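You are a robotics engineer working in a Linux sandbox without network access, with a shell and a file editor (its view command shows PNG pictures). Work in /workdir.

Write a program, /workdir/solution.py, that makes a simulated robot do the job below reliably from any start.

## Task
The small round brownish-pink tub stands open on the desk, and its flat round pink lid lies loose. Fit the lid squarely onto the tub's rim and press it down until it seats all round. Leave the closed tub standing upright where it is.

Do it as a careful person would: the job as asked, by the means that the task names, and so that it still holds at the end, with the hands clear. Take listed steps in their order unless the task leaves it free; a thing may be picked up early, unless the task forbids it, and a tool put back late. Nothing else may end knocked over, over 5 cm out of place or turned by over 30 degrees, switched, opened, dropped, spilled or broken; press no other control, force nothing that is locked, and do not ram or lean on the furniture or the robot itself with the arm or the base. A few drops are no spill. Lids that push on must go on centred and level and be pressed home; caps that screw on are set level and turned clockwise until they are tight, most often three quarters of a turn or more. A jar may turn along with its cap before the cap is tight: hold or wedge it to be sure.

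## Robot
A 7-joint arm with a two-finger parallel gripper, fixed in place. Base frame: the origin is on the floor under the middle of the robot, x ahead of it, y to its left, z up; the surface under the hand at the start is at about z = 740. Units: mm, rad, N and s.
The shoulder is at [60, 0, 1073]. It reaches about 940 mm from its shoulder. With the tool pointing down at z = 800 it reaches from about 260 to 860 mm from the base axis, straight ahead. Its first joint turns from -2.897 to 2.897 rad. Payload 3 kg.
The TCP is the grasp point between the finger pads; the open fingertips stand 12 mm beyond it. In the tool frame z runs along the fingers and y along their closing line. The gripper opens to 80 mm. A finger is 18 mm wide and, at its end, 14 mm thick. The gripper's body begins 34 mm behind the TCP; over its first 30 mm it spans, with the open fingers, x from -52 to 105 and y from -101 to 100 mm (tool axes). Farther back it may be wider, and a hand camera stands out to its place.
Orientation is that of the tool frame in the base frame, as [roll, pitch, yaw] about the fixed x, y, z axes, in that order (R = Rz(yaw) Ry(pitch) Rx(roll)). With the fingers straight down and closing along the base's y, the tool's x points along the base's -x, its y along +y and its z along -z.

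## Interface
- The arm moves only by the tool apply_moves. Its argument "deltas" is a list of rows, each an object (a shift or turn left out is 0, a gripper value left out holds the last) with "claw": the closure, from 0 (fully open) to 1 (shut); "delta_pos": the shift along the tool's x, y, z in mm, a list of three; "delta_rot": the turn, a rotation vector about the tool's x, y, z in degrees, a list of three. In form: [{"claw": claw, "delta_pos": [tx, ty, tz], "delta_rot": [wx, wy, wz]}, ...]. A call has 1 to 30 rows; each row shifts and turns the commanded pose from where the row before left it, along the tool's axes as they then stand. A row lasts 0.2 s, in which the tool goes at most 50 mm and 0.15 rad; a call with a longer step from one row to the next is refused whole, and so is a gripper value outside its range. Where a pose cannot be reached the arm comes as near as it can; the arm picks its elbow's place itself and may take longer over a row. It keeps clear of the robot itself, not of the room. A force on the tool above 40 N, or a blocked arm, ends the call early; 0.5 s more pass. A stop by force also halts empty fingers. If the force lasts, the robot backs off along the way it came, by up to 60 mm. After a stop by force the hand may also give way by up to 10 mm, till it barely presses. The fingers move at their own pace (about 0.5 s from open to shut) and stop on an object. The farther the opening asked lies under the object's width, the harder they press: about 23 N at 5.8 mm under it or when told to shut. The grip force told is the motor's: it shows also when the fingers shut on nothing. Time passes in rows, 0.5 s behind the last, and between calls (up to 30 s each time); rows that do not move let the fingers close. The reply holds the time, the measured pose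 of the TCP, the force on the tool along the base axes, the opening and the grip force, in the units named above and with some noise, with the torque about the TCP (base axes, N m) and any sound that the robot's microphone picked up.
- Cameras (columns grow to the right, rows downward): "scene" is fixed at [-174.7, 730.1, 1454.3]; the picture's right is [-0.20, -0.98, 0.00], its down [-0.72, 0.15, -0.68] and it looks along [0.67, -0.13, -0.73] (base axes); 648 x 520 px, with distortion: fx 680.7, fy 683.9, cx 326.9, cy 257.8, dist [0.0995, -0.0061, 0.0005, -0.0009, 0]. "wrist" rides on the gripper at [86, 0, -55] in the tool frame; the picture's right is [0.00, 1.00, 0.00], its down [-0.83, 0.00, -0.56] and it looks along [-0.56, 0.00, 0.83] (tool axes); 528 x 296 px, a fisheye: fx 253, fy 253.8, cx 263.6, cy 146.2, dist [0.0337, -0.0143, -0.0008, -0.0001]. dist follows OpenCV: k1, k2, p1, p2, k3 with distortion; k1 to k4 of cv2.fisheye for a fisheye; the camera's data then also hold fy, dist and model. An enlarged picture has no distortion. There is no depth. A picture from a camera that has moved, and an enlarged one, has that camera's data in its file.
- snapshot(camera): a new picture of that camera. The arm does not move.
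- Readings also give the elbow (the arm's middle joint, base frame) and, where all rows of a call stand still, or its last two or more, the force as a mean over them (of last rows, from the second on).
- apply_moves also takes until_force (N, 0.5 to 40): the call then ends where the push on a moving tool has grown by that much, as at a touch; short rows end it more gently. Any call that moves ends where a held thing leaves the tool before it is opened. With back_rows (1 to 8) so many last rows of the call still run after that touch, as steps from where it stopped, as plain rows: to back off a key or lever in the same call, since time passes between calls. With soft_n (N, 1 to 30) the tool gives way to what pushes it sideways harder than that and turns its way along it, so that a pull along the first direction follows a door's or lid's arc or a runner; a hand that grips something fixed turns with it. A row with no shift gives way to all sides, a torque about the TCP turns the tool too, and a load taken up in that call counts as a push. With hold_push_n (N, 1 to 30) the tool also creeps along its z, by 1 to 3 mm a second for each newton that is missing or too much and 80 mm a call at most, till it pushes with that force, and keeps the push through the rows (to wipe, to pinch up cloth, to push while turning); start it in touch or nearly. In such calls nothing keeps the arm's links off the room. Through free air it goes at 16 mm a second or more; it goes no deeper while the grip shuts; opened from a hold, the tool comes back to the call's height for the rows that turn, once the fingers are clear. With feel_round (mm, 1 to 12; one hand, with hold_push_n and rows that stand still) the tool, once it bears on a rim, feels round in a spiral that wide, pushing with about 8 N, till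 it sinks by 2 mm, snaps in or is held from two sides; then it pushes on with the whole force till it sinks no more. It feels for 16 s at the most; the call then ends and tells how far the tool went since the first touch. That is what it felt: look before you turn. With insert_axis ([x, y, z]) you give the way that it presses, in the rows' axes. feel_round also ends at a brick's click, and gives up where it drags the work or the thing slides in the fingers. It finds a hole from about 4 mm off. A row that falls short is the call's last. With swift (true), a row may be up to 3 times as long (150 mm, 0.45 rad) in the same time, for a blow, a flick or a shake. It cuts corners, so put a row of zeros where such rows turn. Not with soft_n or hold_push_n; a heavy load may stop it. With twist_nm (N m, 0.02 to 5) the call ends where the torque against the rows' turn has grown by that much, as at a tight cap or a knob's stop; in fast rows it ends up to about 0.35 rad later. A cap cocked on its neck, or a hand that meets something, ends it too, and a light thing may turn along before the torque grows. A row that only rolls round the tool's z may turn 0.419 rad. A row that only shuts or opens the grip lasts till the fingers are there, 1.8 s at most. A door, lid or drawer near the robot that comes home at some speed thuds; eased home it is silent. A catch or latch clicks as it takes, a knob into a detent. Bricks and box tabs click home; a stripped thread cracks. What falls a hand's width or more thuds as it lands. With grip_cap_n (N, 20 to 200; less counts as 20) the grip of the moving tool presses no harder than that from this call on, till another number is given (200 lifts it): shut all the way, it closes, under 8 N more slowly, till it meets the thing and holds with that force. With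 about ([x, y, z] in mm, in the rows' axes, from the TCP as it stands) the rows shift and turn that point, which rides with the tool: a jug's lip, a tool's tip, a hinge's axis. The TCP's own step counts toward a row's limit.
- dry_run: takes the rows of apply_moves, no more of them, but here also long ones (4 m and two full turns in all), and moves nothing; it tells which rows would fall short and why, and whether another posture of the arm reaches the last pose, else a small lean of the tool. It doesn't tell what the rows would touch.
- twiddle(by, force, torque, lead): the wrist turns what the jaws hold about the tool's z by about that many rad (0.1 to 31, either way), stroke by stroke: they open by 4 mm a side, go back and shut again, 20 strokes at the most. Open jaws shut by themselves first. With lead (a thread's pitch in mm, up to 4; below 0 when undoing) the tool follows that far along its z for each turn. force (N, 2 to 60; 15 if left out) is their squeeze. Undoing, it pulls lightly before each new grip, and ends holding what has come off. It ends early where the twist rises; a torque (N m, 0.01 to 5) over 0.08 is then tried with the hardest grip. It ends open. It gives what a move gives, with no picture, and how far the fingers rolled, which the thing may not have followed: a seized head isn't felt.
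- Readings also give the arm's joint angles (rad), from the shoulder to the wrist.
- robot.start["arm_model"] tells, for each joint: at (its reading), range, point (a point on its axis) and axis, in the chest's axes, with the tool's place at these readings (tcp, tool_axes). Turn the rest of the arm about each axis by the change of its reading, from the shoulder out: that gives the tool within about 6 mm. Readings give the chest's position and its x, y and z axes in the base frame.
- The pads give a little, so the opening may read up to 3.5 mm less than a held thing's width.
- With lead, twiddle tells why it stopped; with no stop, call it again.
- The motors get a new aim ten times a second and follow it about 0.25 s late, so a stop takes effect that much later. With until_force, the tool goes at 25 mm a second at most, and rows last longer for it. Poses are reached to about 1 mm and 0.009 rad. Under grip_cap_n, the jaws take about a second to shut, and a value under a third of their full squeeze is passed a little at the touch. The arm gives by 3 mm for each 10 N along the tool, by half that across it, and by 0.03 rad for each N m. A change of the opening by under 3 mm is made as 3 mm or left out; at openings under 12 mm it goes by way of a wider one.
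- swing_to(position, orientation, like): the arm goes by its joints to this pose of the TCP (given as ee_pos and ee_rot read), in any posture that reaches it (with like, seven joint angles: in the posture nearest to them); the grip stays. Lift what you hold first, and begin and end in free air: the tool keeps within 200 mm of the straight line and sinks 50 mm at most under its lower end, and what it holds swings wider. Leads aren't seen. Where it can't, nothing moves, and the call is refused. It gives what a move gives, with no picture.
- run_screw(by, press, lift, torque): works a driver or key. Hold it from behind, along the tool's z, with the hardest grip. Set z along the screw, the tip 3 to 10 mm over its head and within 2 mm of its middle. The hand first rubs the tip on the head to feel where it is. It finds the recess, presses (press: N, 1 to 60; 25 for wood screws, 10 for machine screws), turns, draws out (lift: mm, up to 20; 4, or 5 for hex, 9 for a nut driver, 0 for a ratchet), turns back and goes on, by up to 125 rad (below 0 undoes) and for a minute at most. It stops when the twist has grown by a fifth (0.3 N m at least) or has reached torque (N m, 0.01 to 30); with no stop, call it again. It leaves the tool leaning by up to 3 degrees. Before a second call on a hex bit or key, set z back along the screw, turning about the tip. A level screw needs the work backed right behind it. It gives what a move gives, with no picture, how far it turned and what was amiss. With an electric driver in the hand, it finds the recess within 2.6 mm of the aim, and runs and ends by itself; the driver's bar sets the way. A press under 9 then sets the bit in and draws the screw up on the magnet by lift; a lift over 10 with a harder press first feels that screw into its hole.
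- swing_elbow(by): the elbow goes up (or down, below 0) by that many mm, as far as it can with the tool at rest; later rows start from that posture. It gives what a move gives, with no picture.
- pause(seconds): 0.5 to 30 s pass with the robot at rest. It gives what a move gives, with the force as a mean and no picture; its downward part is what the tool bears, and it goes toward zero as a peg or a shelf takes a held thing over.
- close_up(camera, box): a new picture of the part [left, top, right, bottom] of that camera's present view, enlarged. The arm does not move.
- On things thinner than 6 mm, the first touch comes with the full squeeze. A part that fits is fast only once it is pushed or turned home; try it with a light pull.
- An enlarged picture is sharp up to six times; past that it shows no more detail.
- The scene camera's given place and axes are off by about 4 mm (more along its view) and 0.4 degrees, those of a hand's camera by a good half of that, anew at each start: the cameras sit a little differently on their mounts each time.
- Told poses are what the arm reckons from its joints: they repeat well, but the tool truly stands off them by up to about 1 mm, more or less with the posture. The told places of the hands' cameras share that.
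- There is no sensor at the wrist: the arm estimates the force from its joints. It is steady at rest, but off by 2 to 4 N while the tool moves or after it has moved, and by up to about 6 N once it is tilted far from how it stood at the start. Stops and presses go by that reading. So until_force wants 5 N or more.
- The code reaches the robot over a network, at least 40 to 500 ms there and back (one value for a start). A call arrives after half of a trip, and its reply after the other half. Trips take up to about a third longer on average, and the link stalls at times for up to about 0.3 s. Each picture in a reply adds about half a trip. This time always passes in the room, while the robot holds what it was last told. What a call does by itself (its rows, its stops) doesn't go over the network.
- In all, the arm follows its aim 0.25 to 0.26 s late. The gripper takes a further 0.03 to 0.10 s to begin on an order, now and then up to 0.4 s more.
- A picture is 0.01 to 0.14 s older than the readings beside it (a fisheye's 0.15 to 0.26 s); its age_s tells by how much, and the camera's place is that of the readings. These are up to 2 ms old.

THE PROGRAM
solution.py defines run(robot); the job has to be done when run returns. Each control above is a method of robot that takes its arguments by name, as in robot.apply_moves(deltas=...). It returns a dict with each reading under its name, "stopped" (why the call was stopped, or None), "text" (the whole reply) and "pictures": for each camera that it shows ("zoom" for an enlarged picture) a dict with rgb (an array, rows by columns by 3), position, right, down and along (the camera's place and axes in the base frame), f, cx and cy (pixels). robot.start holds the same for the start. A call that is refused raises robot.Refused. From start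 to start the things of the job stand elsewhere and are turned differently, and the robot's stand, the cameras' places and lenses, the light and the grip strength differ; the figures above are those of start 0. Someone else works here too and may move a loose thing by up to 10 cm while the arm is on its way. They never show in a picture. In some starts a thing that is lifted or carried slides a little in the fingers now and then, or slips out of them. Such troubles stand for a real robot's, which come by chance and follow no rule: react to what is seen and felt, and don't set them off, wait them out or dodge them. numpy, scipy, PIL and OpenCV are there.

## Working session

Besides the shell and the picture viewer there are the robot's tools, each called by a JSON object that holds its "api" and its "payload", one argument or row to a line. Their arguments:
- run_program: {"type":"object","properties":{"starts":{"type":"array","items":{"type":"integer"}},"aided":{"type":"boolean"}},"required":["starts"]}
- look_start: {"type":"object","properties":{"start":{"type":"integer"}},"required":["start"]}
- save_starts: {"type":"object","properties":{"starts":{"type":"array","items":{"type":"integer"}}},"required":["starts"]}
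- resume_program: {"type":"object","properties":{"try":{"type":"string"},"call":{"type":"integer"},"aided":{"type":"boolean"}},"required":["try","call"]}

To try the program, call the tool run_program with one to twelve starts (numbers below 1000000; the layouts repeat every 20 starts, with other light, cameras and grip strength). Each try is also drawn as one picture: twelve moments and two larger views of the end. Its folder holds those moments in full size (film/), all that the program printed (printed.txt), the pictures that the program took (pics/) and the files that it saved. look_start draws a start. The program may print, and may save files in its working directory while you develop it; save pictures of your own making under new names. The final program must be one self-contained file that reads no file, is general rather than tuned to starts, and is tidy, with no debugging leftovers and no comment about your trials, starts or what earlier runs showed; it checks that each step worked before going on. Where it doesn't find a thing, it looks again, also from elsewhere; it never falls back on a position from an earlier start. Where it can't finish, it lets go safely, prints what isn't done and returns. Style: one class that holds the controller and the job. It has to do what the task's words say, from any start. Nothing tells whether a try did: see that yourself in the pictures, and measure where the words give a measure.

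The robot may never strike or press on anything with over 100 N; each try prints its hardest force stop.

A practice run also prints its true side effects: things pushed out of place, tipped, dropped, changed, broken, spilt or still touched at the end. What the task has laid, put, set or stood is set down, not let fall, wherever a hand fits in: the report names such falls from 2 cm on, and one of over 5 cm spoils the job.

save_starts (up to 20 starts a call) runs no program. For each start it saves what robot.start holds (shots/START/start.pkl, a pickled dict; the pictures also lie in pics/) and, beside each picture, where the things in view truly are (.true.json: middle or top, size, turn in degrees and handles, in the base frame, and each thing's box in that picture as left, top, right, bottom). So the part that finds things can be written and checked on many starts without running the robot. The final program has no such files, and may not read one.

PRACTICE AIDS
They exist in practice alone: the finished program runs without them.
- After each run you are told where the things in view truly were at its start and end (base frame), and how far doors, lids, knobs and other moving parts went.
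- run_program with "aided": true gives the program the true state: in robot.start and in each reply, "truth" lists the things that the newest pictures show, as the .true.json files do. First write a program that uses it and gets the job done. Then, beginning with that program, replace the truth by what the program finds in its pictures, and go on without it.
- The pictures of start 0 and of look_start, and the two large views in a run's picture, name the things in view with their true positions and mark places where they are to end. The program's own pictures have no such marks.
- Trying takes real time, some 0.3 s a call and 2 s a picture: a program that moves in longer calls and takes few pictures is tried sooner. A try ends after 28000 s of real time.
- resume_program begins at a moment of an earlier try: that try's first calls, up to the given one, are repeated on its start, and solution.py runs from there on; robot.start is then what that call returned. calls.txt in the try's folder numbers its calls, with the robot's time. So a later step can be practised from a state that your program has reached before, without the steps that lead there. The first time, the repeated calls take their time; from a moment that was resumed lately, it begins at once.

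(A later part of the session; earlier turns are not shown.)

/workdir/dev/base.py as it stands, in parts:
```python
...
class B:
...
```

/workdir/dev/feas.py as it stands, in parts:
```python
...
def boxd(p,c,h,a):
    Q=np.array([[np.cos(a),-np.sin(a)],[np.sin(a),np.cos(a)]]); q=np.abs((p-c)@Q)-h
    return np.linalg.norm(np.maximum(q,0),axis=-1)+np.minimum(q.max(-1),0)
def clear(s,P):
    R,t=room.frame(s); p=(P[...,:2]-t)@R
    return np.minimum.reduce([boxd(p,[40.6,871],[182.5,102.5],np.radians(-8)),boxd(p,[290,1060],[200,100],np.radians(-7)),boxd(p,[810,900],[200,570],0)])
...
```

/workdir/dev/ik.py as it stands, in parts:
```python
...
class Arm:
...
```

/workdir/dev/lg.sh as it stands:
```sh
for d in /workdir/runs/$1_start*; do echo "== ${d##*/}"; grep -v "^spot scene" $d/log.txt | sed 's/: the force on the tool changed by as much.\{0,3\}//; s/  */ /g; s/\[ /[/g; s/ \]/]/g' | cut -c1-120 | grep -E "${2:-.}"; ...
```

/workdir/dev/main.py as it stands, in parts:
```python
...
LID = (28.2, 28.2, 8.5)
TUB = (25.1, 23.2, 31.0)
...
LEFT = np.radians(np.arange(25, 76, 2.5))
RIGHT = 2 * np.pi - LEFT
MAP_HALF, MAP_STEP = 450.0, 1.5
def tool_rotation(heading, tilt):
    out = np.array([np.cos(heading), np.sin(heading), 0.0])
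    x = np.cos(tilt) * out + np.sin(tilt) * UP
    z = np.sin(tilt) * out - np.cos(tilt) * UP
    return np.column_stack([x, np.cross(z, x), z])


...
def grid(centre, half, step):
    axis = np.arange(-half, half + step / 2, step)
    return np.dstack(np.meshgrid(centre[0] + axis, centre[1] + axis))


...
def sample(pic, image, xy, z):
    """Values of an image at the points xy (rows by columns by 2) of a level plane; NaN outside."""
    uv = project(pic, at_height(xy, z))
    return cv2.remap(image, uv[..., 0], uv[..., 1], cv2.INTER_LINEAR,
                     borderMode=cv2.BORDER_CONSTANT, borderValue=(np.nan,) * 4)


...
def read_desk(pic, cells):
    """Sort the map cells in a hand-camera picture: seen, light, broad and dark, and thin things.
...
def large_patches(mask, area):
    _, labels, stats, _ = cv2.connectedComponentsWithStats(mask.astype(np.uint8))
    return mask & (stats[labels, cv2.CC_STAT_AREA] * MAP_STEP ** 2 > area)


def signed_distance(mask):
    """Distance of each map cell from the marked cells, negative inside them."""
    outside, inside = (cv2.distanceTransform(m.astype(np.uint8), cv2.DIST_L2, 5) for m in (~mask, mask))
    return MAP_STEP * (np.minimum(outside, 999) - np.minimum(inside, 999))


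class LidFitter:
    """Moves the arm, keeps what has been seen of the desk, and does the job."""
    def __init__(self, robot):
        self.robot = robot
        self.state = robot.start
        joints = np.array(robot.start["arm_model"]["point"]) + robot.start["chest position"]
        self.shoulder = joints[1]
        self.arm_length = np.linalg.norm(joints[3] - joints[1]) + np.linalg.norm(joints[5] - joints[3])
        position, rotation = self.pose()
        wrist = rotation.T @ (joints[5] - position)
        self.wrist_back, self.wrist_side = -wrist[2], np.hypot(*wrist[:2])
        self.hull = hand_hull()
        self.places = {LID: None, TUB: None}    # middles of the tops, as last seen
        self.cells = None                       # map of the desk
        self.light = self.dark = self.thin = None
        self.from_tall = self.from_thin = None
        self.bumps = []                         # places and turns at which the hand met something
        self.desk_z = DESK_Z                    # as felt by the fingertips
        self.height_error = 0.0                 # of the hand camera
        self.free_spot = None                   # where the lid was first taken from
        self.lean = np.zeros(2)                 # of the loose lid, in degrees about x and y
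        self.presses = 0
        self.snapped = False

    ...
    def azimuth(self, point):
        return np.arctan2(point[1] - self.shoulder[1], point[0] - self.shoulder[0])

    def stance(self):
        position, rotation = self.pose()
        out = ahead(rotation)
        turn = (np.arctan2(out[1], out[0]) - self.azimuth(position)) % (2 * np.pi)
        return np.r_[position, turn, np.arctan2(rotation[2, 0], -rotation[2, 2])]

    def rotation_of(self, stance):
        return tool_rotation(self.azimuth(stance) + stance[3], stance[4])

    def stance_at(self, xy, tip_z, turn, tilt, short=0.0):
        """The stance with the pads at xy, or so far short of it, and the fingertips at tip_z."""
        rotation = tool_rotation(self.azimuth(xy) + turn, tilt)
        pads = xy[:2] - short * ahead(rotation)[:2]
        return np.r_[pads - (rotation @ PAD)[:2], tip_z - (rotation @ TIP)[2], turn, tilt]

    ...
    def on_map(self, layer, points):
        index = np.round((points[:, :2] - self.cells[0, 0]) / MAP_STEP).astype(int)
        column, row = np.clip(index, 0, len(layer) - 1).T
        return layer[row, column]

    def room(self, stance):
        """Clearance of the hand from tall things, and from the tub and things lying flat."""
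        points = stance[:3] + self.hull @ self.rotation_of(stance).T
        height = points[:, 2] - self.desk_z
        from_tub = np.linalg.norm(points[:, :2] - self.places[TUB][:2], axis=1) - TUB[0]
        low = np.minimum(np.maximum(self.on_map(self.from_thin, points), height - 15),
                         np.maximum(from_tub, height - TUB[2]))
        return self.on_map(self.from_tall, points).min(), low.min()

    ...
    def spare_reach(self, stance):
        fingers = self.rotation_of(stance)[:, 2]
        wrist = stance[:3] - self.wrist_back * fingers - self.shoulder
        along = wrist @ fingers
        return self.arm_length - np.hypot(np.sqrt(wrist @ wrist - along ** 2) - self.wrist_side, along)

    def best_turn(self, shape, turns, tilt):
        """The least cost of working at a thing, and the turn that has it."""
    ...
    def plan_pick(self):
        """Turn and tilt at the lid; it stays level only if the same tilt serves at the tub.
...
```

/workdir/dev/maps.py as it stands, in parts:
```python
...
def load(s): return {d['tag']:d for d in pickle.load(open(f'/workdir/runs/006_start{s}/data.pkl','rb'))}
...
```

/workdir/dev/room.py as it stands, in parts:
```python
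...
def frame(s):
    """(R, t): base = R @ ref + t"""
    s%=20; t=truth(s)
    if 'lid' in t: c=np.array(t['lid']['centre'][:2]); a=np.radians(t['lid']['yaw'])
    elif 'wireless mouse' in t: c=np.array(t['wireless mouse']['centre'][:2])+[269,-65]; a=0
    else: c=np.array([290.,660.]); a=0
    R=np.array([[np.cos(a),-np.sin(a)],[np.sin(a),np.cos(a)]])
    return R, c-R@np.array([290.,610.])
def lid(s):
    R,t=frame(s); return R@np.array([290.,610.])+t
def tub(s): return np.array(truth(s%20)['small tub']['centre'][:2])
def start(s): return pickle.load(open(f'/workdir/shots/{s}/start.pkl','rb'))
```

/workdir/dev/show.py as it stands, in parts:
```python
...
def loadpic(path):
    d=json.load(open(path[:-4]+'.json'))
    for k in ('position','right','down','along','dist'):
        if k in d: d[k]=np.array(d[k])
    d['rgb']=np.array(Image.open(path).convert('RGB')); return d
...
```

```bash
cd /workdir; cat runs/015_start104/log.txt | cut -c1-150; echo; bash dev/lg.sh 015 "==|press|bump|lost|closed|plan |held" | grep -v 104; cat runs/015_start106/log.txt | cut -c1-150
```

```text
spot scene True [599.4, 184.3, 748.5] 0.98 [0.0, 0.0] [-0.06, 0.12, -0.12] @0
spot scene False [776.4, 344.6, 771.0] 0.67 [0.0, 0.0] [-0.65, 0.29, -0.02] @0
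spot scene False [395.1, 948.8, 771.0] 0.32 [0.0, 0.0] [-0.19, 0.56, 0.06] @0
plan [30.0, 40.0, 67.5] [68.4, 13.5, 289.4] [37.2, 10.0, 37.8] [13.1, 913.7] @5
travel [0.0, 0.0, 0.0, 0.0, 0.0] 57.23 68.39 @9
spot wrist True [603.2, 190.7, 748.1] 1.0 [0.0, 0.0] [-0.28, 0.12, -0.08] @14
  stop row 10: the force on the tool changed by [602.8, 190.0, 755.2, 0.5, 0.7] [-1.6, 0.4, 2.5] @21
grip 57.2 35.4 741.02 @23
planfit [13.9, 1.2, 37.2, 10.0, 37.8] @25
travel [0.0, 0.0, 0.0, 0.0, 0.0] 81.51 79.09 @25
spot wrist False [782.1, 353.1, 771.0] 1.0 [0.0, 0.0] [-0.76, 0.3, -0.02] @28
held [783.5, 352.9, 783.5] [2.1, -0.1, -8.2] 0.54 @30
planfit [2.3, 0.4, 276.0, 14.1, 286.1] @31
travel [0.0, 0.0, 0.0, 0.0, 0.0] 42.54 175.56 @31
  stop row 27: the force on the tool changed by [603.2, 190.5, 755.7, 0.4, 0.7] [-1.8, -1.0, 0.8] @40
plan [25.0, 40.0, 45.0] [276.0, 14.7, 285.4] [52.4, 10.0, 64.9] [4.1, 62.2] @42
travel [0.0, 0.0, 0.0, 0.0, 0.0] 273.9 273.9 @42
spot wrist True [605.5, 189.6, 748.2] 1.0 [0.0, 0.0] [-0.25, 0.12, -0.08] @44
  stop row 9: the force on the tool changed by  [604.7, 189.0, 755.4, 0.4, 0.7] [-2.3, 0.7, 1.8] @50
grip 57.2 35.1 740.73 @52
planfit [5.9, 0.8, 52.4, 10.0, 65.1] @54
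travel [0.0, 0.0, 0.0, 0.0, 0.0] 197.4 106.78 @54
spot wrist False [782.7, 352.7, 771.1] 1.0 [0.0, 0.0] [-0.73, 0.3, -0.01] @56
held [784.2, 351.5, 792.1] [1.84, -1.32, 0.43] 0.76 @58
over [1.0, -1.14, 0.82] [-1.6, 1.2, 0.8] @62
  stop row 20: the force on the tool changed by [781.3, 353.1, 780.9, 0.8, 0.7] [-1.9, 0.2, 3.3] @66
press True 25.5 @66
spot wrist True [783.2, 352.8, 774.0] 0.99 [0.0, 0.0] [-0.26, 0.08, -0.1] @69
closed? 0.39 [0.57, 0.06, 2.89] @69
travel [0.0, 0.0, 0.0, 0.0, 0.0] 84.89 138.53 @69
  stop row 2: the arm was blocked; the commande [776.1, 346.9, 821.5, 0.8, 0.7] [-1.8, 0.4, 0.8] @70

== 015_start100
plan [25.0, 40.0, 30.0] [126.8, 15.7, 129.5] [86.9, 14.9, 21.4] [8.2, 20.1] @6
held [341.4, 818.2, 789.1] [1.29, 1.12, -3.97] 0.93 @29
press True 30.41 @37
closed? 0.78 [0.6, 0.2, 3.28] @39
plan [30.0, 40.0, 67.5] [68.4, 13.5, 289.4] [37.2, 10.0, 37.8] [13.1, 913.7] @5
held [783.5, 352.9, 783.5] [2.1, -0.1, -8.2] 0.54 @30
plan [25.0, 40.0, 45.0] [276.0, 14.7, 285.4] [52.4, 10.0, 64.9] [4.1, 62.2] @42
held [784.2, 351.5, 792.1] [1.84, -1.32, 0.43] 0.76 @58
press True 25.5 @66
closed? 0.39 [0.57, 0.06, 2.89] @69
== 015_start105
plan [32.5, 40.0, 45.0] [126.0, 15.7, 215.4] [64.7, 14.9, 94.4] [2.3, 115.7] @6
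held [311.2, 731.2, 794.7] [-0.04, 0.06, -0.51] 0.93 @31
press True 26.0 @39
closed? 0.42 [0.16, 0.21, 2.92] @42
== 015_start106
plan [67.5, 35.0, 40.0] [58.2, 8.7, 127.7] [46.5, 14.9, 53.8] [12.6, 272.2] @8
held [760.8, 417.4, 792.4] [-0.85, -0.53, -0.9] 0.9 @47
press True 26.4 @56
closed? 0.43 [0.72, -0.51, 2.93] @59
== 015_start107
plan [35.0, 40.0, 30.0] [114.2, 15.3, 212.8] [47.9, 14.9, 159.6] [5.1, 99.4] @8
held [275.5, 689.6, 793.5] [0.54, -0.2, -0.35] 0.96 @30
press True 25.7 @37
closed? 0.16 [0.01, 1.66, 2.66] @40
== 015_start136
plan [30.0, 50.0, 32.5] [127.9, 9.2, 180.3] [3.0, 14.7, 1.5] [148.1, 968.0] @5
held [866.8, 364.1, 791.5] [1.19, -1.05, 0.28] 0.93 @31
press True 26.02 @39
closed? 0.15 [0.04, -0.07, 2.65] @42
== 015_start138
plan [25.0, 45.0, 35.0] [135.2, 12.6, 147.7] [41.4, 14.9, 88.4] [8.4, 71.3] @6
held [179.8, 788.2, 792.2] [-1.21, 0.1, -0.72] 0.88 @30
press True 26.29 @37
closed? -0.22 [1.7, -0.78, 2.28] @40
spot scene True [670.5, 331.2, 748.5] 0.89 [0.0, 0.0] [-0.1, 0.13, -0.09] @0
spot scene False [760.4, 417.4, 771.0] 0.89 [0.0, 0.0] [-0.97, 0.32, -0.04] @0
plan [67.5, 35.0, 40.0] [58.2, 8.7, 127.7] [46.5, 14.9, 53.8] [12.6, 272.2] @8
travel [0.0, 0.0, 0.0, 0.0, 0.0] -30.6 -10.5 @13
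spot wrist True [670.9, 331.8, 749.5] 1.0 [0.0, 0.0] [-0.1, 0.13, -0.09] @29
  stop row 10: the force on the tool changed by [670.4, 331.3, 755.0, 1.2, 0.6] [1.0, -0.8, 1.4] @37
grip 57.4 21.5 740.91 @40
planfit [6.3, 0.7, 46.5, 14.9, 53.9] @42
travel [0.0, 0.0, 0.0, 0.0, 0.0] 61.5 81.84 @42
spot wrist False [761.9, 418.1, 771.6] 0.99 [0.0, 0.0] [-0.82, 0.29, -0.03] @44
held [760.8, 417.4, 792.4] [-0.85, -0.53, -0.9] 0.9 @47
over [0.38, 0.0, -0.06] [1.0, -0.6, 2.1] @51
  stop row 21: the force on the tool changed by [763.8, 417.5, 781.4, 0.7, 0.6] [0.6, -1.5, 4.4] @56
press True 26.4 @56
spot wrist True [762.6, 417.6, 774.5] 1.0 [0.0, 0.0] [-0.34, 0.11, -0.07] @59
closed? 0.43 [0.72, -0.51, 2.93] @59
travel [0.0, 0.0, 0.0, 0.0, 0.0] 40.45 19.8 @59
```

View /workdir/runs/015_start104/film.png

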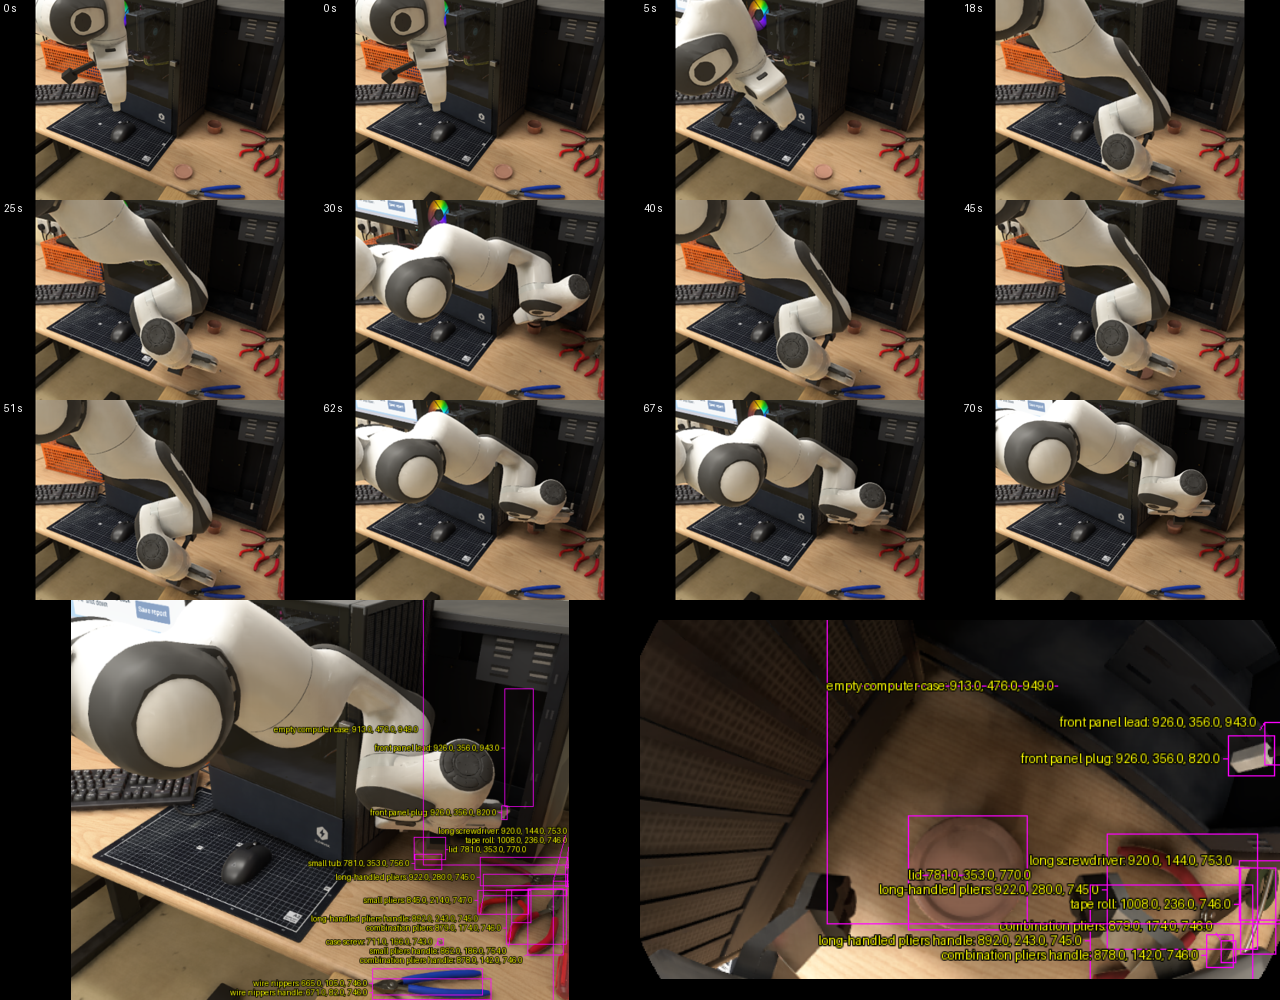

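```bash
cd /workdir
cat > dev/t_map2.py <<'E'
import sys,glob; sys.path.insert(0,'/workdir/dev')
from main import *; from show import loadpic; import room
from PIL import Image
run=sys.argv[1]; s=int(run.split('start')[1])%20
cells=grid((room.lid(s)[:2]+room.tub(s)[:2])/2,MAP_HALF,MAP_STEP); L=np.zeros(cells.shape[:2],bool); D=L.copy(); T=[];B=[]
for p in sorted(glob.glob('/workdir/runs/%s/pics/*wrist.png'%run))[1:9]:
    pic=loadpic(p); seen,l,d,t=read_desk(pic,cells); L|=l; D|=d
    v=np.nan_to_num(sample(pic,pic['rgb'].astype(np.float32),cells,740.)).astype(np.uint8)
    g=v.mean(2)[seen]; print(p[-13:],pic['position'].round(),np.percentile(g,[10,50,77,95]).round(),pic['rgb'].mean().round())
    m=np.zeros_like(v); m[L]=(70,110,70); m[l]=(110,200,110); m[large_patches(D&~L,4000)]=(220,50,50)
    T.append(cv2.resize(v[::-1],(250,250),interpolation=cv2.INTER_AREA)); B.append(cv2.resize(m[::-1],(250,250),interpolation=cv2.INTER_AREA))
Image.fromarray(np.vstack([np.hstack(T[:6]),np.hstack(B[:6])])).save('/workdir/tmp%s.png'%(sys.argv[2] if len(sys.argv)>2 else ''))
E
python dev/t_map2.py 015_start104 a; python dev/t_map2.py 015_start106 b; python -c "
from PIL import Image
a,b=Image.open('tmpa.png'),Image.open('tmpb.png'); W=Image.new('RGB',(1500,1000)); W.paste(a,(0,0)); W.paste(b,(0,500)); W.save('tmp.png')"; cat dev/room.py | head -60; cat dev/feas.py | head -50
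```

```text
005_wrist.png [ 336.  240. 1067.] [ 21.  72. 123. 141.] 75.0
007_wrist.png [ 357.  124. 1026.] [ 23.  61. 108. 126.] 62.0
013_wrist.png [619. 206. 913.] [ 18.  67. 101. 126.] 80.0
024_wrist.png [781. 308. 897.] [  6.  23.  61. 142.] 66.0
027_wrist.png [780. 382. 897.] [ 8. 25. 49. 87.] 60.0
037_wrist.png [625. 211. 914.] [ 17.  65.  96. 122.] 77.0
049_wrist.png [772. 320. 898.] [  7.  26.  71. 101.] 64.0
052_wrist.png [793. 380. 897.] [15. 28. 41. 71.] 52.0
004_wrist.png [ 174.  448. 1094.] [ 28.  71. 141. 161.] 92.0
007_wrist.png [ 429.  211. 1026.] [ 29.  77. 122. 146.] 74.0
015_wrist.png [665. 368. 911.] [ 39. 119. 165. 174.] 108.0
026_wrist.png [752. 391. 894.] [ 27.  76. 115. 156.] 94.0
030_wrist.png [774. 454. 895.] [ 19.  58. 122. 143.] 89.0
039_wrist.png [775. 454. 916.] [ 14.  37. 104. 127.] 81.0
import pickle, json, numpy as np
def truth(s):
    t=json.load(open(f'/workdir/shots/{s}/pics/000_scene.true.json'))['things']
    return {x['name']:x for x in t if not (x['name']=='lid' and x['size'][0]<50)}
def frame(s):
    """(R, t): base = R @ ref + t"""
    s%=20; t=truth(s)
    if 'lid' in t: c=np.array(t['lid']['centre'][:2]); a=np.radians(t['lid']['yaw'])
    elif 'wireless mouse' in t: c=np.array(t['wireless mouse']['centre'][:2])+[269,-65]; a=0
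    else: c=np.array([290.,660.]); a=0
    R=np.array([[np.cos(a),-np.sin(a)],[np.sin(a),np.cos(a)]])
    return R, c-R@np.array([290.,610.])
def lid(s):
    R,t=frame(s); return R@np.array([290.,610.])+t
def tub(s): return np.array(truth(s%20)['small tub']['centre'][:2])
def start(s): return pickle.load(open(f'/workdir/shots/{s}/start.pkl','rb'))
import sys; sys.path.insert(0,'/workdir/dev')
from base import *; import room, itertools
from PIL import Image
def hand_points():
    P=[]
    for z,hx,hy in [(-34,16,94),(-40,19,100),(-60,22,101),(-80,26,101),(-100,30,99),(-120,20,98)]:
        for y in np.linspace(-hy,hy,21):
            for x in np.linspace(-hx,hx,5): P.append([x,y,z])
    Rc=Rot.from_rotvec([0,np.radians(-34),0]).as_matrix()
    for v in itertools.product([-13,0,13],repeat=3): P.append(np.array([88,0,-60])+Rc@v)
    for v in itertools.product([-52,-30],[-16,16],[-47,-85]): P.append(v)
    for z in range(-290,-100,20):
        for a in np.linspace(0,6.28,16): P.append([46*np.cos(a),46*np.sin(a),z])
    for v in itertools.product([-30,30],[-88],[-110,-135]): P.append(v)
    for v in itertools.product([-9,9],[-54,54],[12,-10]): P.append(v)
    return np.array(P,float)
HP=hand_points()
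def boxd(p,c,h,a):
    Q=np.array([[np.cos(a),-np.sin(a)],[np.sin(a),np.cos(a)]]); q=np.abs((p-c)@Q)-h
    return np.linalg.norm(np.maximum(q,0),axis=-1)+np.minimum(q.max(-1),0)
def clear(s,P):
    R,t=room.frame(s); p=(P[...,:2]-t)@R
    return np.minimum.reduce([boxd(p,[40.6,871],[182.5,102.5],np.radians(-8)),boxd(p,[290,1060],[200,100],np.radians(-7)),boxd(p,[810,900],[200,570],0)])
def reach(p,R):
    z=R[:,2]; w=p-207*z-[60,0,1073]; al=w@z
    return 719.4-np.hypot(np.sqrt(w@w-al*al)-88,al)
if __name__=='__main__':
    tiles=[]
    for s in range(20):
        tub=room.tub(s); az=np.arctan2(tub[1],tub[0]-60); best={}
        img=np.zeros((23,72,3),np.uint8)
        for i,th in enumerate(range(-30,85,5)):
            for j,dp in enumerate(range(-180,180,5)):
                R=lean(az+np.radians(dp),np.radians(th)); p=np.r_[tub,764+12*np.cos(np.radians(th))+9*abs(np.sin(np.radians(th)))]-R@[0,0,5]*[1,1,0]
                rm=reach(p,R); c=clear(s,HP@R.T+p).min()
                img[22-i,j]=[200*(c<5),0,200*(rm<5)] if min(c,rm)<5 else [0,min(255,80+5*min(c,rm)),0]
                if 29<dp<61: img[22-i,j]//=2
                for name,ok in (('out',0<=th<=40 and not 29<dp<61),('outany',0<=th<=45),('in',-25<=th<0 and not 29<dp<61),('vert',th==0 and not 29<dp<61)):
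                    if ok and min(rm,c)>best.get(name,(-99,))[0]: best[name]=(round(min(rm,c)),dp,th)
        print(s,best)
        im=cv2.resize(img,None,fx=5,fy=6,interpolation=cv2.INTER_NEAREST); cv2.line(im,(182,0),(182,138),(255,255,255)); cv2.line(im,(0,99),(360,99),(255,255,255)); cv2.putText(im,str(s),(3,15),0,.6,(255,255,255),2)
        tiles.append(np.pad(im,((2,2),(2,2),(0,0))))
    Image.fromarray(np.vstack([np.hstack(tiles[i:i+4]) for i in range(0,20,4)])).save('/workdir/tmp.png')
```

View /workdir/tmp.png

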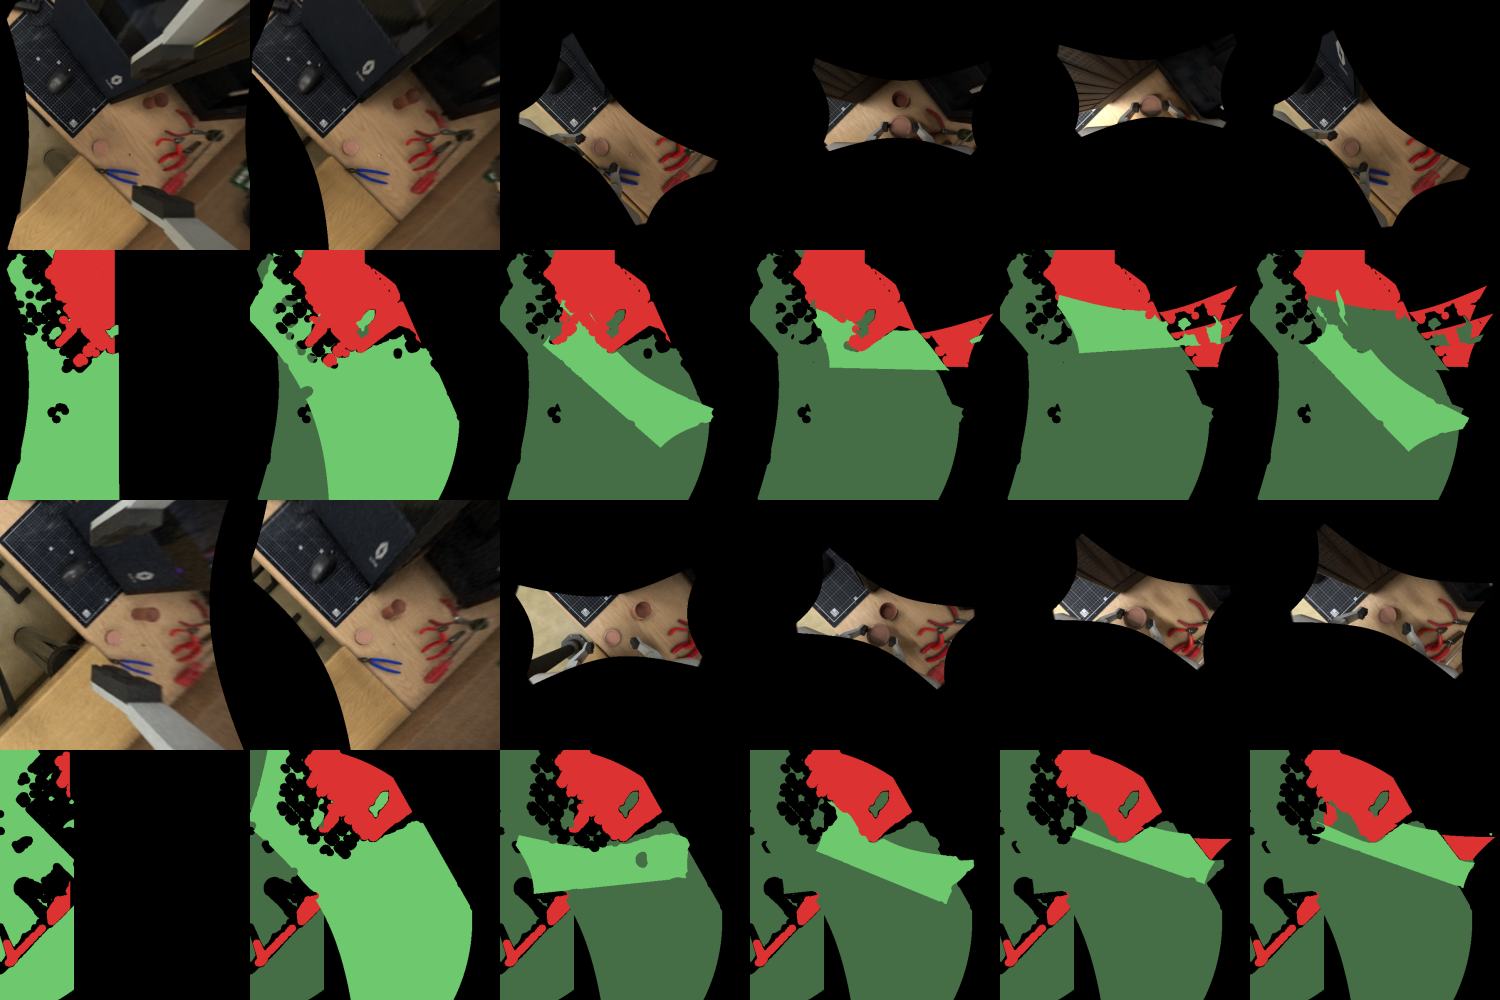

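```bash
cd /workdir; tail -12 runs/015_start104/calls.txt | tr '\n' ';'; cat dev/ik.py | head -40; python - <<'E'
import pickle,numpy as np
np.set_printoptions(precision=2,suppress=True,linewidth=200)
s=pickle.load(open('/workdir/shots/4/start.pkl','rb')); print({k:np.array(v) if k!='note' else v for k,v in s['arm_model'].items()})
d=pickle.load(open('/workdir/runs/006_start24/data.pkl','rb')); print([ (x['tag'],x['pose']) for x in d][-2])
E
cat > solution.py <<'E'
import pickle
def run(robot):
    s=robot.start
    pickle.dump({k:v for k,v in s.items() if k!='pictures'},open('state.pkl','wb'))
E
```

```text
42 58.2 s apply_moves;43 58.3 s snapshot;44 58.5 s close_up;45 59.4 s apply_moves;46 60.8 s apply_moves;47 61.5 s apply_moves;48 66.1 s apply_moves;49 67.1 s apply_moves;50 68.7 s apply_moves;51 68.8 s snapshot;52 69.1 s close_up;53 70.1 s apply_moves;import sys; sys.path.insert(0,'/workdir/dev')
from base import *; import room, feas
class Arm:
    def __init__(s,st):
        m=st['arm_model']; s.q0=np.array(m['at']); s.lim=np.array(m['range']); c=np.array(st['chest position'])
        s.pt=np.array(m['point'])+c; s.ax=np.array(m['axis']); s.ax/=np.linalg.norm(s.ax,axis=1)[:,None]
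        s.tcp=np.array(m['tcp'])+c; s.R=Rot.from_matrix(np.array(m['tool_axes']).T).as_matrix()
    def fk(s,q):
        R=np.eye(3); t=np.zeros(3); P=[];A=[]
        for i in range(7):
            P.append(R@s.pt[i]+t); A.append(R@s.ax[i])
            Q=cv2.Rodrigues(s.ax[i]*(q[i]-s.q0[i]))[0]; t=t+R@(s.pt[i]-Q@s.pt[i]); R=R@Q
        p=R@s.tcp+t; A=np.array(A)
        return p,R@s.R,np.vstack([np.cross(A,p-np.array(P)).T,200*A.T])
    def ik(s,p1,R1,q,q3=0):
        q=q.copy()
        for i in range(80):
            p,R,J=s.fk(q); e=np.r_[p1-p,200*cv2.Rodrigues(R1@R.T)[0].ravel(),100*(q3-q[2])]
            J=np.vstack([J,100*np.eye(7)[2]])
            d=J.T@np.linalg.solve(J@J.T+25*np.eye(7),e); q+=d*min(1,.3/np.abs(d).max())
            if np.abs(e).max()<.05: break
        return q,np.abs(e).max()
if __name__=='__main__':
    np.set_printoptions(precision=2,suppress=True,linewidth=150)
    for s in (4,16,11):
        a=Arm(room.start(s)); tub=room.tub(s); az=np.arctan2(tub[1],tub[0]-60)
        for th in (45,):
          for dp in (-55,0,20,40,55,70):
            for q3 in (-.5,0,.5):
                R=lean(az+np.radians(dp),np.radians(th)); p=np.r_[tub,779]
                q,e=a.ik(p,R,np.array([az,.8,0,1.6,0,0,-3.1]),q3)
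                if e<1: print(s,th,dp,q,round(e,1))
        p=np.r_[room.lid(s),755]; az=np.arctan2(p[1],p[0]-60)
        for dp in (-30,0,30): print('lid',dp,a.ik(p,lean(az+np.radians(dp),np.radians(45)),np.array([az,.8,0,1.6,0,0,-3.1])))
{'at': array([ 0.49, -0.16,  0.02,  2.59,  0.01,  0.71,  0.51]), 'range': array([[-2.86,  2.86],
       [-1.73,  1.73],
       [-2.86,  2.86],
       [ 0.1 ,  3.04],
       [-2.86,  2.86],
       [-0.58,  3.12],
       [-3.65,  2.08]]), 'point': array([[ 60. ,   0. ,   0. ],
       [ 60. ,   0. ,   0. ],
       [ 15. , -24.3, 311.8],
       [ 85.8,  15.9, 325.2],
       [359.1, 169.9,  88.9],
       [359.1, 169.9,  88.9],
       [435.9, 213. , -18.1]]), 'axis': array([[ 0.  ,  0.  ,  1.  ],
       [-0.47,  0.88,  0.  ],
       [-0.14, -0.08,  0.99],
       [-0.49,  0.87, -0.  ],
       [ 0.57,  0.32, -0.76],
       [-0.49,  0.87,  0.  ],
       [ 0.  ,  0.  , -1.  ]]), 'slides': array([False, False, False, False, False, False, False]), 'tcp': array([ 435.9,  213.1, -118.1]), 'tool_axes': array([[-1.,  0., -0.],
       [ 0.,  1.,  0.],
       [ 0.,  0., -1.]])}
('E', (array([776. , 286.5, 801. ]), array([[ 0.05,  1.  ,  0.04],
       [ 0.76, -0.07,  0.64],
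       [ 0.64, -0.  , -0.76]])))
```

{"api": "resume_program", "payload": {
  "try": "015_start104",
  "call": 53
}}

```text
start 104: the program ran to its end; ended at 70 s after 0 calls; force stops 0; side effects: pc is still touched; picture: runs/016_start104/film.png
truly, at the start (base frame, mm): small tub middle [781.0, 352.0, 756.0], turned -139.0 degrees; glass side door middle [521.0, 491.0, 1027.0], turned to -0.0 degrees (shut 0.0, open 110.0); wireless mouse middle [456.0, 427.0, 761.0], turned -46.0 degrees; right mouse button middle [486.0, 436.0, 766.0], slid to -0.0 (shut 0.0, open 1.0); lid middle [601.0, 191.0, 745.0], turned -45.0 degrees; scroll wheel middle [478.0, 449.0, 767.0], turned to -0.0 degrees (shut 0.0, open 360.0); left mouse button middle [466.0, 456.0, 766.0], slid to -0.0 (shut 0.0, open 1.0); computer power button middle [641.0, 399.0, 1198.0], slid to -0.0 (shut 0.0, open 2.0); cooler fan rotor middle [601.0, 548.0, 1071.0], turned to 0.0 degrees (shut 0.0, open 360.0); work mat middle [451.0, 487.0, 741.0], turned -45.0 degrees; computer tower middle [606.0, 550.0, 969.0], turned -53.0 degrees; wire nippers middle [665.0, 105.0, 746.0], turned -45.0 degrees; wire nippers handle middle [671.0, 82.0, 746.0], turned to -0.0 degrees (shut 0.0, open 32.0); case screw middle [711.0, 166.0, 743.0], turned -45.0 degrees
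truly, at the end (base frame, mm): small tub middle [781.0, 353.0, 756.0], turned -139.0 degrees; lid middle [781.0, 353.0, 770.0], turned -24.0 degrees; front panel plug middle [926.0, 356.0, 820.0], turned -52.0 degrees; small pliers middle [845.0, 214.0, 747.0], turned -45.0 degrees; long-handled pliers middle [922.0, 280.0, 745.0], turned -45.0 degrees; long-handled pliers handle middle [892.0, 243.0, 745.0], turned to 0.0 degrees (shut 0.0, open 32.0); front panel lead middle [926.0, 356.0, 943.0]; small pliers handle middle [862.0, 186.0, 754.0], turned to 0.0 degrees (shut 0.0, open 32.0); case screw middle [711.0, 166.0, 743.0], turned -45.0 degrees; combination pliers middle [879.0, 174.0, 746.0], turned -45.0 degrees; combination pliers handle middle [878.0, 142.0, 746.0], turned to 0.0 degrees (shut 0.0, open 32.0); empty computer case middle [913.0, 476.0, 949.0], turned -52.0 degrees; tape roll middle [1008.0, 236.0, 746.0], turned -45.0 degrees; wire nippers middle [665.0, 105.0, 746.0], turned -45.0 degrees; long screwdriver middle [920.0, 144.0, 753.0], turned 140.0 degrees; wire nippers handle middle [671.0, 82.0, 746.0], turned to -0.0 degrees (shut 0.0, open 32.0)
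truly, parts that move: glass side door turns from 0 (shut) to 110 (open) degrees: -0 at the start, -0 to -0 on the way, -0 at the end; right mouse button slides from 0 (shut) to 1 (open) mm: -0 at the start, -0 to -0 on the way, -0 at the end; scroll wheel turns from 0 (shut) to 360 (open) degrees: -0 at the start, -0 to -0 on the way, -0 at the end; left mouse button slides from 0 (shut) to 1 (open) mm: -0 at the start, -0 to -0 on the way, -0 at the end; computer power button slides from 0 (shut) to 2 (open) mm: -0 at the start, -0 to -0 on the way, -0 at the end; cooler fan rotor turns from 0 (shut) to 360 (open) degrees: 0 at the start, 0 to 0 on the way, 0 at the end; wire nippers handle turns from 0 (shut) to 32 (open) degrees: -0 at the start, -0 to -0 on the way, -0 at the end; small pliers handle turns from 0 (shut) to 32 (open) degrees: 0 at the start, 0 to 0 on the way, 0 at the end
```

```bash
cd /workdir; cp dev/main.py solution.py; cat > dev/arm.py <<'E'
import sys,pickle; sys.path.insert(0,'/workdir/dev')
import numpy as np, cv2, room, feas
from ik import Arm
def chain(a,q):
    R=np.eye(3); t=np.zeros(3); P=[];A=[]
    for i in range(7):
        P.append(R@a.pt[i]+t); A.append(R@a.ax[i])
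        Q=cv2.Rodrigues(a.ax[i]*(q[i]-a.q0[i]))[0]; t=t+R@(a.pt[i]-Q@a.pt[i]); R=R@Q
    return np.array(P),np.array(A),R@a.tcp+t,R@a.R
def report(s,q):
    a=Arm(room.start(s%20)); P,A,p,R=chain(a,np.array(q)); S,E,W=P[1],P[3],P[5]; f=A[4]; j=A[5]
    n=(W-S)/np.linalg.norm(W-S); left=np.cross([0,0,1],n); left/=np.linalg.norm(left); up=np.cross(n,left)
    c=lambda x: float(feas.clear(s,np.array(x)).min())
    return dict(E=E,W=W,f=f,j=j,fxz=np.cross(f,R[:,2]),swivel=np.degrees(np.arctan2((E-S)@left,(E-S)@up)),cW=c(W),cE=c(E),
      fore=[round(c(W-k*f)) for k in (50,100,150,200,250,300)], bulge=[round(c(W+80*j-k*f)) for k in (0,50,100,150,200)],hand=c(feas.HP@R.T+p))
if __name__=='__main__':
    np.set_printoptions(precision=2,suppress=True)
    st=pickle.load(open('/workdir/runs/016_start104/state.pkl','rb')); print(st['joint angles'],st['elbow'],st['ee_pos'],st['stopped'])
    print(report(4,st['joint angles']))
E
python dev/arm.py
```

```text
[0.447, 0.967, -0.052, 1.347, 1.103, 0.595, 1.457] [339.1, 129.0, 1185.0] [776.2, 346.8, 821.4] stopped in row 2: the arm was blocked; the commanded pose is now the measured one
{'E': array([ 338.51,  128.91, 1184.72]), 'W': array([651.52, 258.56, 986.07]), 'f': array([ 0.69,  0.27, -0.68]), 'j': array([0.36, 0.68, 0.64]), 'fxz': array([0.2 , 0.38, 0.36]), 'swivel': np.float64(2.4563313174385675), 'cW': 87.10079087935581, 'cE': 368.2507045358072, 'fore': [102, 125, 155, 186, 220, 254], 'bulge': [51, 46, 64, 94, 127], 'hand': 3.4505154043909556}
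```

```bash
cd /workdir; python - <<'E'
s=open('dev/main.py').read()
def rep(a,b):
    global s
    assert s.count(a)==1,(s.count(a),a)
    s=s.replace(a,b)
def cut(a,b,new):
    global s
    i=s.index(a); j=s.index(b,i); s=s[:i]+new+s[j:]
rep('''        self.arm_length = np.linalg.norm(joints[3] - joints[1]) + np.linalg.norm(joints[5] - joints[3])
''','''        self.upper_arm, self.forearm = np.linalg.norm(np.diff(joints[[1, 3, 5]], axis=0), axis=1)
        self.arm_length = self.upper_arm + self.forearm
''')
rep('''    def room(self, stance):
        """Clearance of the hand from tall things, and from the tub and things lying flat."""
''','''    def wrist_bulge(self, stance):
        """Middle of the housing that stands out beside the wrist, with the elbow up."""
        fingers = self.rotation_of(stance)[:, 2]
        wrist = behind = stance[:3] - self.wrist_back * fingers
        for _ in range(3):
            span = np.linalg.norm(wrist - self.shoulder)
            bend = np.arccos(min(1.0, (span ** 2 + self.forearm ** 2 - self.upper_arm ** 2) / (2 * span * self.forearm)))
            pitch = np.arcsin((wrist - self.shoulder)[2] / span) - bend - FOREARM_KINK
            hinge = np.cross(tool_rotation(self.azimuth(wrist), pitch)[:, 0], fingers)
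            hinge /= np.linalg.norm(hinge)
            wrist = behind + self.wrist_side * np.cross(hinge, fingers)
        return wrist + BULGE_OFFSET * hinge

    def room(self, stance):
        """Clearance of the hand and wrist from tall things, and from the tub and things lying flat."""
''')
rep('''        return self.on_map(self.from_tall, points).min(), low.min()''','''        bulge = self.on_map(self.from_tall, self.wrist_bulge(stance)[None])[0] - BULGE_RADIUS
        return min(self.on_map(self.from_tall, points).min(), bulge), low.min()''')
rep('''TILTS = ''','''FOREARM_KINK = 0.21     # of the forearm's axis, off the line from elbow to wrist
BULGE_OFFSET, BULGE_RADIUS = 80.0, 50.0
TILTS = ''')
open('dev/main.py','w').write(s)
E
cat > dev/t_plan.py <<'E'
import sys; sys.path.insert(0,'/workdir/dev')
from main import *; import main, room, feas
class Fake:
    def __init__(s,st): s.start=st
def make(s,tub=None):
    c=LidFitter(Fake(room.start(s))); c.log=lambda *a: None
    c.places={LID:np.r_[room.lid(s),748.5],TUB:np.r_[room.tub(s) if tub is None else tub,771]}
    c.cells=grid((c.places[LID]+c.places[TUB])/2,MAP_HALF,MAP_STEP)
    R,t=room.frame(s); p=(c.cells-t)@R
    c.from_tall=np.minimum(feas.boxd(p,[40.6,871],[182.5,102.5],np.radians(-8)),feas.boxd(p,[290,1060],[200,100],np.radians(-7)))
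    c.from_thin=np.full(c.cells.shape[:2],99.); return c
def parts(c,st):
    return round(c.on_map(c.from_tall,st[:3]+c.hull@c.rotation_of(st).T).min()),round(c.on_map(c.from_tall,c.wrist_bulge(st)[None])[0]-50)
if __name__=='__main__':
    np.set_printoptions(precision=1,suppress=True)
    c=make(4); print(c.wrist_bulge(np.r_[776.2,346.8,821.4,np.radians([45,40])]),'true',np.array([651.52,258.56,986.07])+80*np.array([.36,.68,.64]))
    for s in range(20):
        c=make(s); tp,tilt=c.plan_pick(); b=c.best_turn(TUB,LEFT if tp<np.pi else RIGHT,tilt); T=c.places[TUB]
        print(s,'pick %.0f tilt %.0f fit %.0f'%tuple(np.degrees([tp,tilt,b[1]])),'cost %.0f spare %.0f'%(b[0],b[4]),[parts(c,c.stance_at(T,740+h,b[1],tilt,sh)) for h,sh in ((25,0),(65,0),(44,65))],'lid',parts(c,c.stance_at(c.places[LID],800,tp,tilt)))
    for s,turns,tilt in ((16,(30,32.5,35,37.5),50),(4,(45,55,67.5),40),(13,(45,),40),(3,(67.5,),45),(2,(52.5,),40),(6,(40,),35)):
        c=make(s); T=c.places[TUB]
        for t in turns: print(s,t,tilt,[parts(c,c.stance_at(T,740+h,np.radians(t),np.radians(tilt),sh)) for h,sh in ((25,0),(65,0),(44,65))],round(c.spare_reach(c.stance_at(T,765,np.radians(t),np.radians(tilt)))))
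E
python dev/t_plan.py
```

```text
[ 674.9  309.8 1034.5] true [ 680.3  313.  1037.3]
0 pick 45 tilt 40 fit 32 cost 6 spare 20 [(73, 108), (73, 110), (128, 153)] lid (109, 171)
1 pick 45 tilt 40 fit 45 cost 1 spare 86 [(94, 99), (94, 101), (146, 154)] lid (109, 153)
2 pick 45 tilt 40 fit 58 cost 5 spare 36 [(61, 66), (61, 68), (111, 122)] lid (108, 152)
3 pick 45 tilt 45 fit 68 cost 14 spare 51 [(34, 62), (34, 62), (88, 119)] lid (118, 171)
4 pick 45 tilt 45 fit 65 cost 13 spare 37 [(36, 56), (36, 56), (83, 105)] lid (118, 173)
5 pick 45 tilt 40 fit 53 cost 3 spare 82 [(58, 75), (58, 77), (107, 131)] lid (109, 154)
6 pick 45 tilt 40 fit 48 cost 8 spare 49 [(43, 75), (43, 78), (90, 126)] lid (110, 161)
7 pick 45 tilt 40 fit 25 cost 6 spare 161 [(49, 69), (49, 75), (95, 128)] lid (109, 153)
8 pick 45 tilt 40 fit 40 cost 3 spare 74 [(61, 96), (61, 99), (108, 145)] lid (108, 161)
9 pick 45 tilt 40 fit 45 cost 1 spare 95 [(81, 89), (81, 91), (132, 144)] lid (109, 154)
10 pick 45 tilt 40 fit 45 cost 2 spare 126 [(73, 89), (73, 91), (120, 147)] lid (109, 154)
11 pick 332 tilt 40 fit 315 cost 1 spare 143 [(186, 282), (186, 276), (154, 283)] lid (77, 275)
12 pick 45 tilt 40 fit 45 cost 8 spare 64 [(41, 77), (41, 81), (86, 127)] lid (109, 161)
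13 pick 45 tilt 40 fit 50 cost 8 spare 20 [(53, 60), (53, 60), (104, 111)] lid (109, 154)
14 pick 45 tilt 40 fit 35 cost 4 spare 112 [(58, 101), (58, 104), (111, 150)] lid (109, 161)
15 pick 45 tilt 40 fit 42 cost 3 spare 37 [(92, 105), (92, 107), (146, 155)] lid (109, 161)
16 pick 45 tilt 50 fit 40 cost 89 spare 3 [(7, 31), (7, 30), (45, 80)] lid (127, 191)
17 pick 45 tilt 40 fit 45 cost 2 spare 60 [(78, 86), (78, 88), (132, 138)] lid (107, 154)
18 pick 45 tilt 50 fit 32 cost 12 spare 90 [(35, 111), (35, 115), (97, 163)] lid (130, 196)
19 pick 45 tilt 40 fit 45 cost 2 spare 104 [(74, 86), (74, 88), (123, 144)] lid (109, 153)
16 30 50 [(-3, 17), (-3, 16), (26, 60)] 12
16 32.5 50 [(-1, 19), (-1, 18), (31, 66)] 11
16 35 50 [(1, 21), (1, 21), (35, 70)] 9
16 37.5 50 [(4, 26), (4, 25), (41, 75)] 6
4 45 40 [(6, 1), (6, -1), (38, 41)] 66
4 55 40 [(20, 21), (20, 21), (59, 64)] 53
4 67.5 40 [(33, 43), (33, 43), (75, 92)] 31
13 45 40 [(45, 52), (45, 52), (94, 102)] 27
3 67.5 45 [(34, 62), (34, 62), (88, 119)] 51
2 52.5 40 [(53, 59), (53, 61), (105, 114)] 44
6 40 35 [(36, 67), (36, 70), (81, 111)] 52
```

```bash
cd /workdir
cat > dev/t_map3.py <<'E'
import sys,glob,os,pickle; sys.path.insert(0,'/workdir/dev')
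from main import *; from show import loadpic; import room, feas
from multiprocessing import Pool
def prep(d):
    s=int(d.split('start')[1])%20; lid,tub=room.lid(s),room.tub(s)
    cells=grid((lid+tub)/2,MAP_HALF,MAP_STEP); out=[]
    ps=sorted(glob.glob(d+'/pics/*wrist.png'))[1:9]
    for p in ps:
        pic=loadpic(p); out.append((pic['position'][2],)+read_desk(pic,cells)[:3])
    R,t=room.frame(s); p=(cells-t)@R
    tower=feas.boxd(p,[40.6,871],[182.5,102.5],np.radians(-8)); true=feas.clear(s,cells)
    edge=(abs(tower)<1)&(np.linalg.norm(p-[207,744],axis=2)<130)
    near=np.minimum(*(np.linalg.norm(cells-x,axis=2) for x in (lid,tub)))<200
    r=np.linalg.norm(cells-[60,0],axis=2); beyond=r>min(np.linalg.norm(x-[60,0]) for x in (lid,tub))-60
    res=[]
    for v in V:
        L=np.zeros_like(edge); D=L.copy(); m=[]
        for z,seen,l,dk in out:
            known=L[seen].mean() if seen.any() else 0
            if v=='now' or z>990 or (v[0]=='k' and known>float(v[1:])): L|=l; D|=dk
            if z<990:
                tall=large_patches(D&~L&(beyond if v!='now' else True),4000); sd=signed_distance(tall)
                m.append((sd[edge].max(),true[tall&near].max() if (tall&near).any() else 0,known))
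        m=np.array(m); res.append('%3.0f %3.0f/%3.0f'%(m[:,0].max(),m[0,1],m[min(1,len(m)-1),1]))
    return '%s %2d  '%(d[14:],s)+' | '.join(res)+'  '+str(m[:4,2].round(2))
V=['now','high','k0.6','k0.75']
if __name__=='__main__':
    cv2.setNumThreads(1); print(V)
    with Pool(2) as P: print('\n'.join(P.map(prep,[d for r in sys.argv[1:] for d in sorted(glob.glob('/workdir/runs/%s_*'%r))])))
E
OMP_NUM_THREADS=1 python dev/t_map3.py 008 010 013 015
```

```text
['now', 'high', 'k0.6', 'k0.75']
008_start41  1   13  23/ 23 |  13  23/ 23 |  13  23/ 23 |  13  23/ 23  [0.75 0.78 0.87 0.44]
008_start44  4  225  28/ 15 |  12  53/ 53 |  12  53/ 53 |  12  53/ 53  [0.6  0.21 0.21 0.24]
008_start46  6   16 318/318 |  16  25/ 25 |  16  25/ 23 |  16  25/ 25  [0.66 0.58 0.58 0.29]
008_start47  7   13  12/ 12 |  10  29/ 29 |  13  12/ 12 |  10  29/ 29  [0.74 0.85 0.94 0.6 ]
008_start51 11    7  33/ 33 |   7  33/ 33 |   7  33/ 33 |   7  33/ 33  [0.86 0.88 0.99 0.73]
008_start58 18   16 132/133 |  10 121/121 |  10 121/121 |  10 121/121  [0.49 0.57 0.53 0.53]
010_start51 11    7  34/ 34 |   7  34/ 34 |   7  34/ 34 |   7  34/ 34  [0.92 0.86 0.8  0.88]
013_start101  1   13  19/ 19 |  13  26/ 26 |  13  19/ 19 |  13  19/ 19  [0.84 0.82 0.63 0.6 ]
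013_start102  2   14  22/ 22 |  14  22/ 22 |  14  22/ 22 |  14  22/ 22  [0.67 0.55 0.37 0.32]
013_start103  3  162  30/ 30 |   9  51/ 51 |  11  30/ 30 |   9  51/ 51  [0.69 0.66 0.47 0.29]
013_start113 13   15  33/ 33 |   4 135/135 |  12  33/ 33 |   4 135/135  [0.61 0.45 0.25 0.21]
013_start116 16   56  24/ 20 |  12  24/ 24 |  12  24/ 24 |  12  24/ 24  [0.51 0.26 0.12 0.25]
013_start118 18   54  91/ 91 |  10  91/ 91 |  10  91/ 91 |  10  91/ 91  [0.73 0.7  0.45 0.4 ]
015_start100  0   14  12/ 11 |  14  21/ 21 |  14  21/ 11 |  14  21/ 21  [0.59 0.61 0.44 0.36]
015_start104  4  209  29/ 27 |   8 123/123 |   8  29/ 29 |   8 123/123  [0.67 0.28 0.08 0.65]
015_start105  5   16  31/ 31 |  16  31/ 31 |  16  31/ 31 |  16  31/ 31  [0.68 0.6  0.39 0.35]
015_start106  6   12 327/327 |  12  26/ 26 |  12  26/ 13 |  12  26/ 26  [0.86 0.66 0.42 0.37]
015_start107  7   11  20/ 12 |  10  27/ 27 |  11  20/ 12 |  11  20/ 12  [0.88 0.9  0.65 0.62]
015_start136 16   46  25/ 17 |  13  25/ 25 |  13  25/ 25 |  13  25/ 25  [0.52 0.25 0.11 0.1 ]
015_start138 18   40 135/136 |  11 134/134 |  11 134/134 |  11 134/134  [0.57 0.53 0.29 0.27]
```

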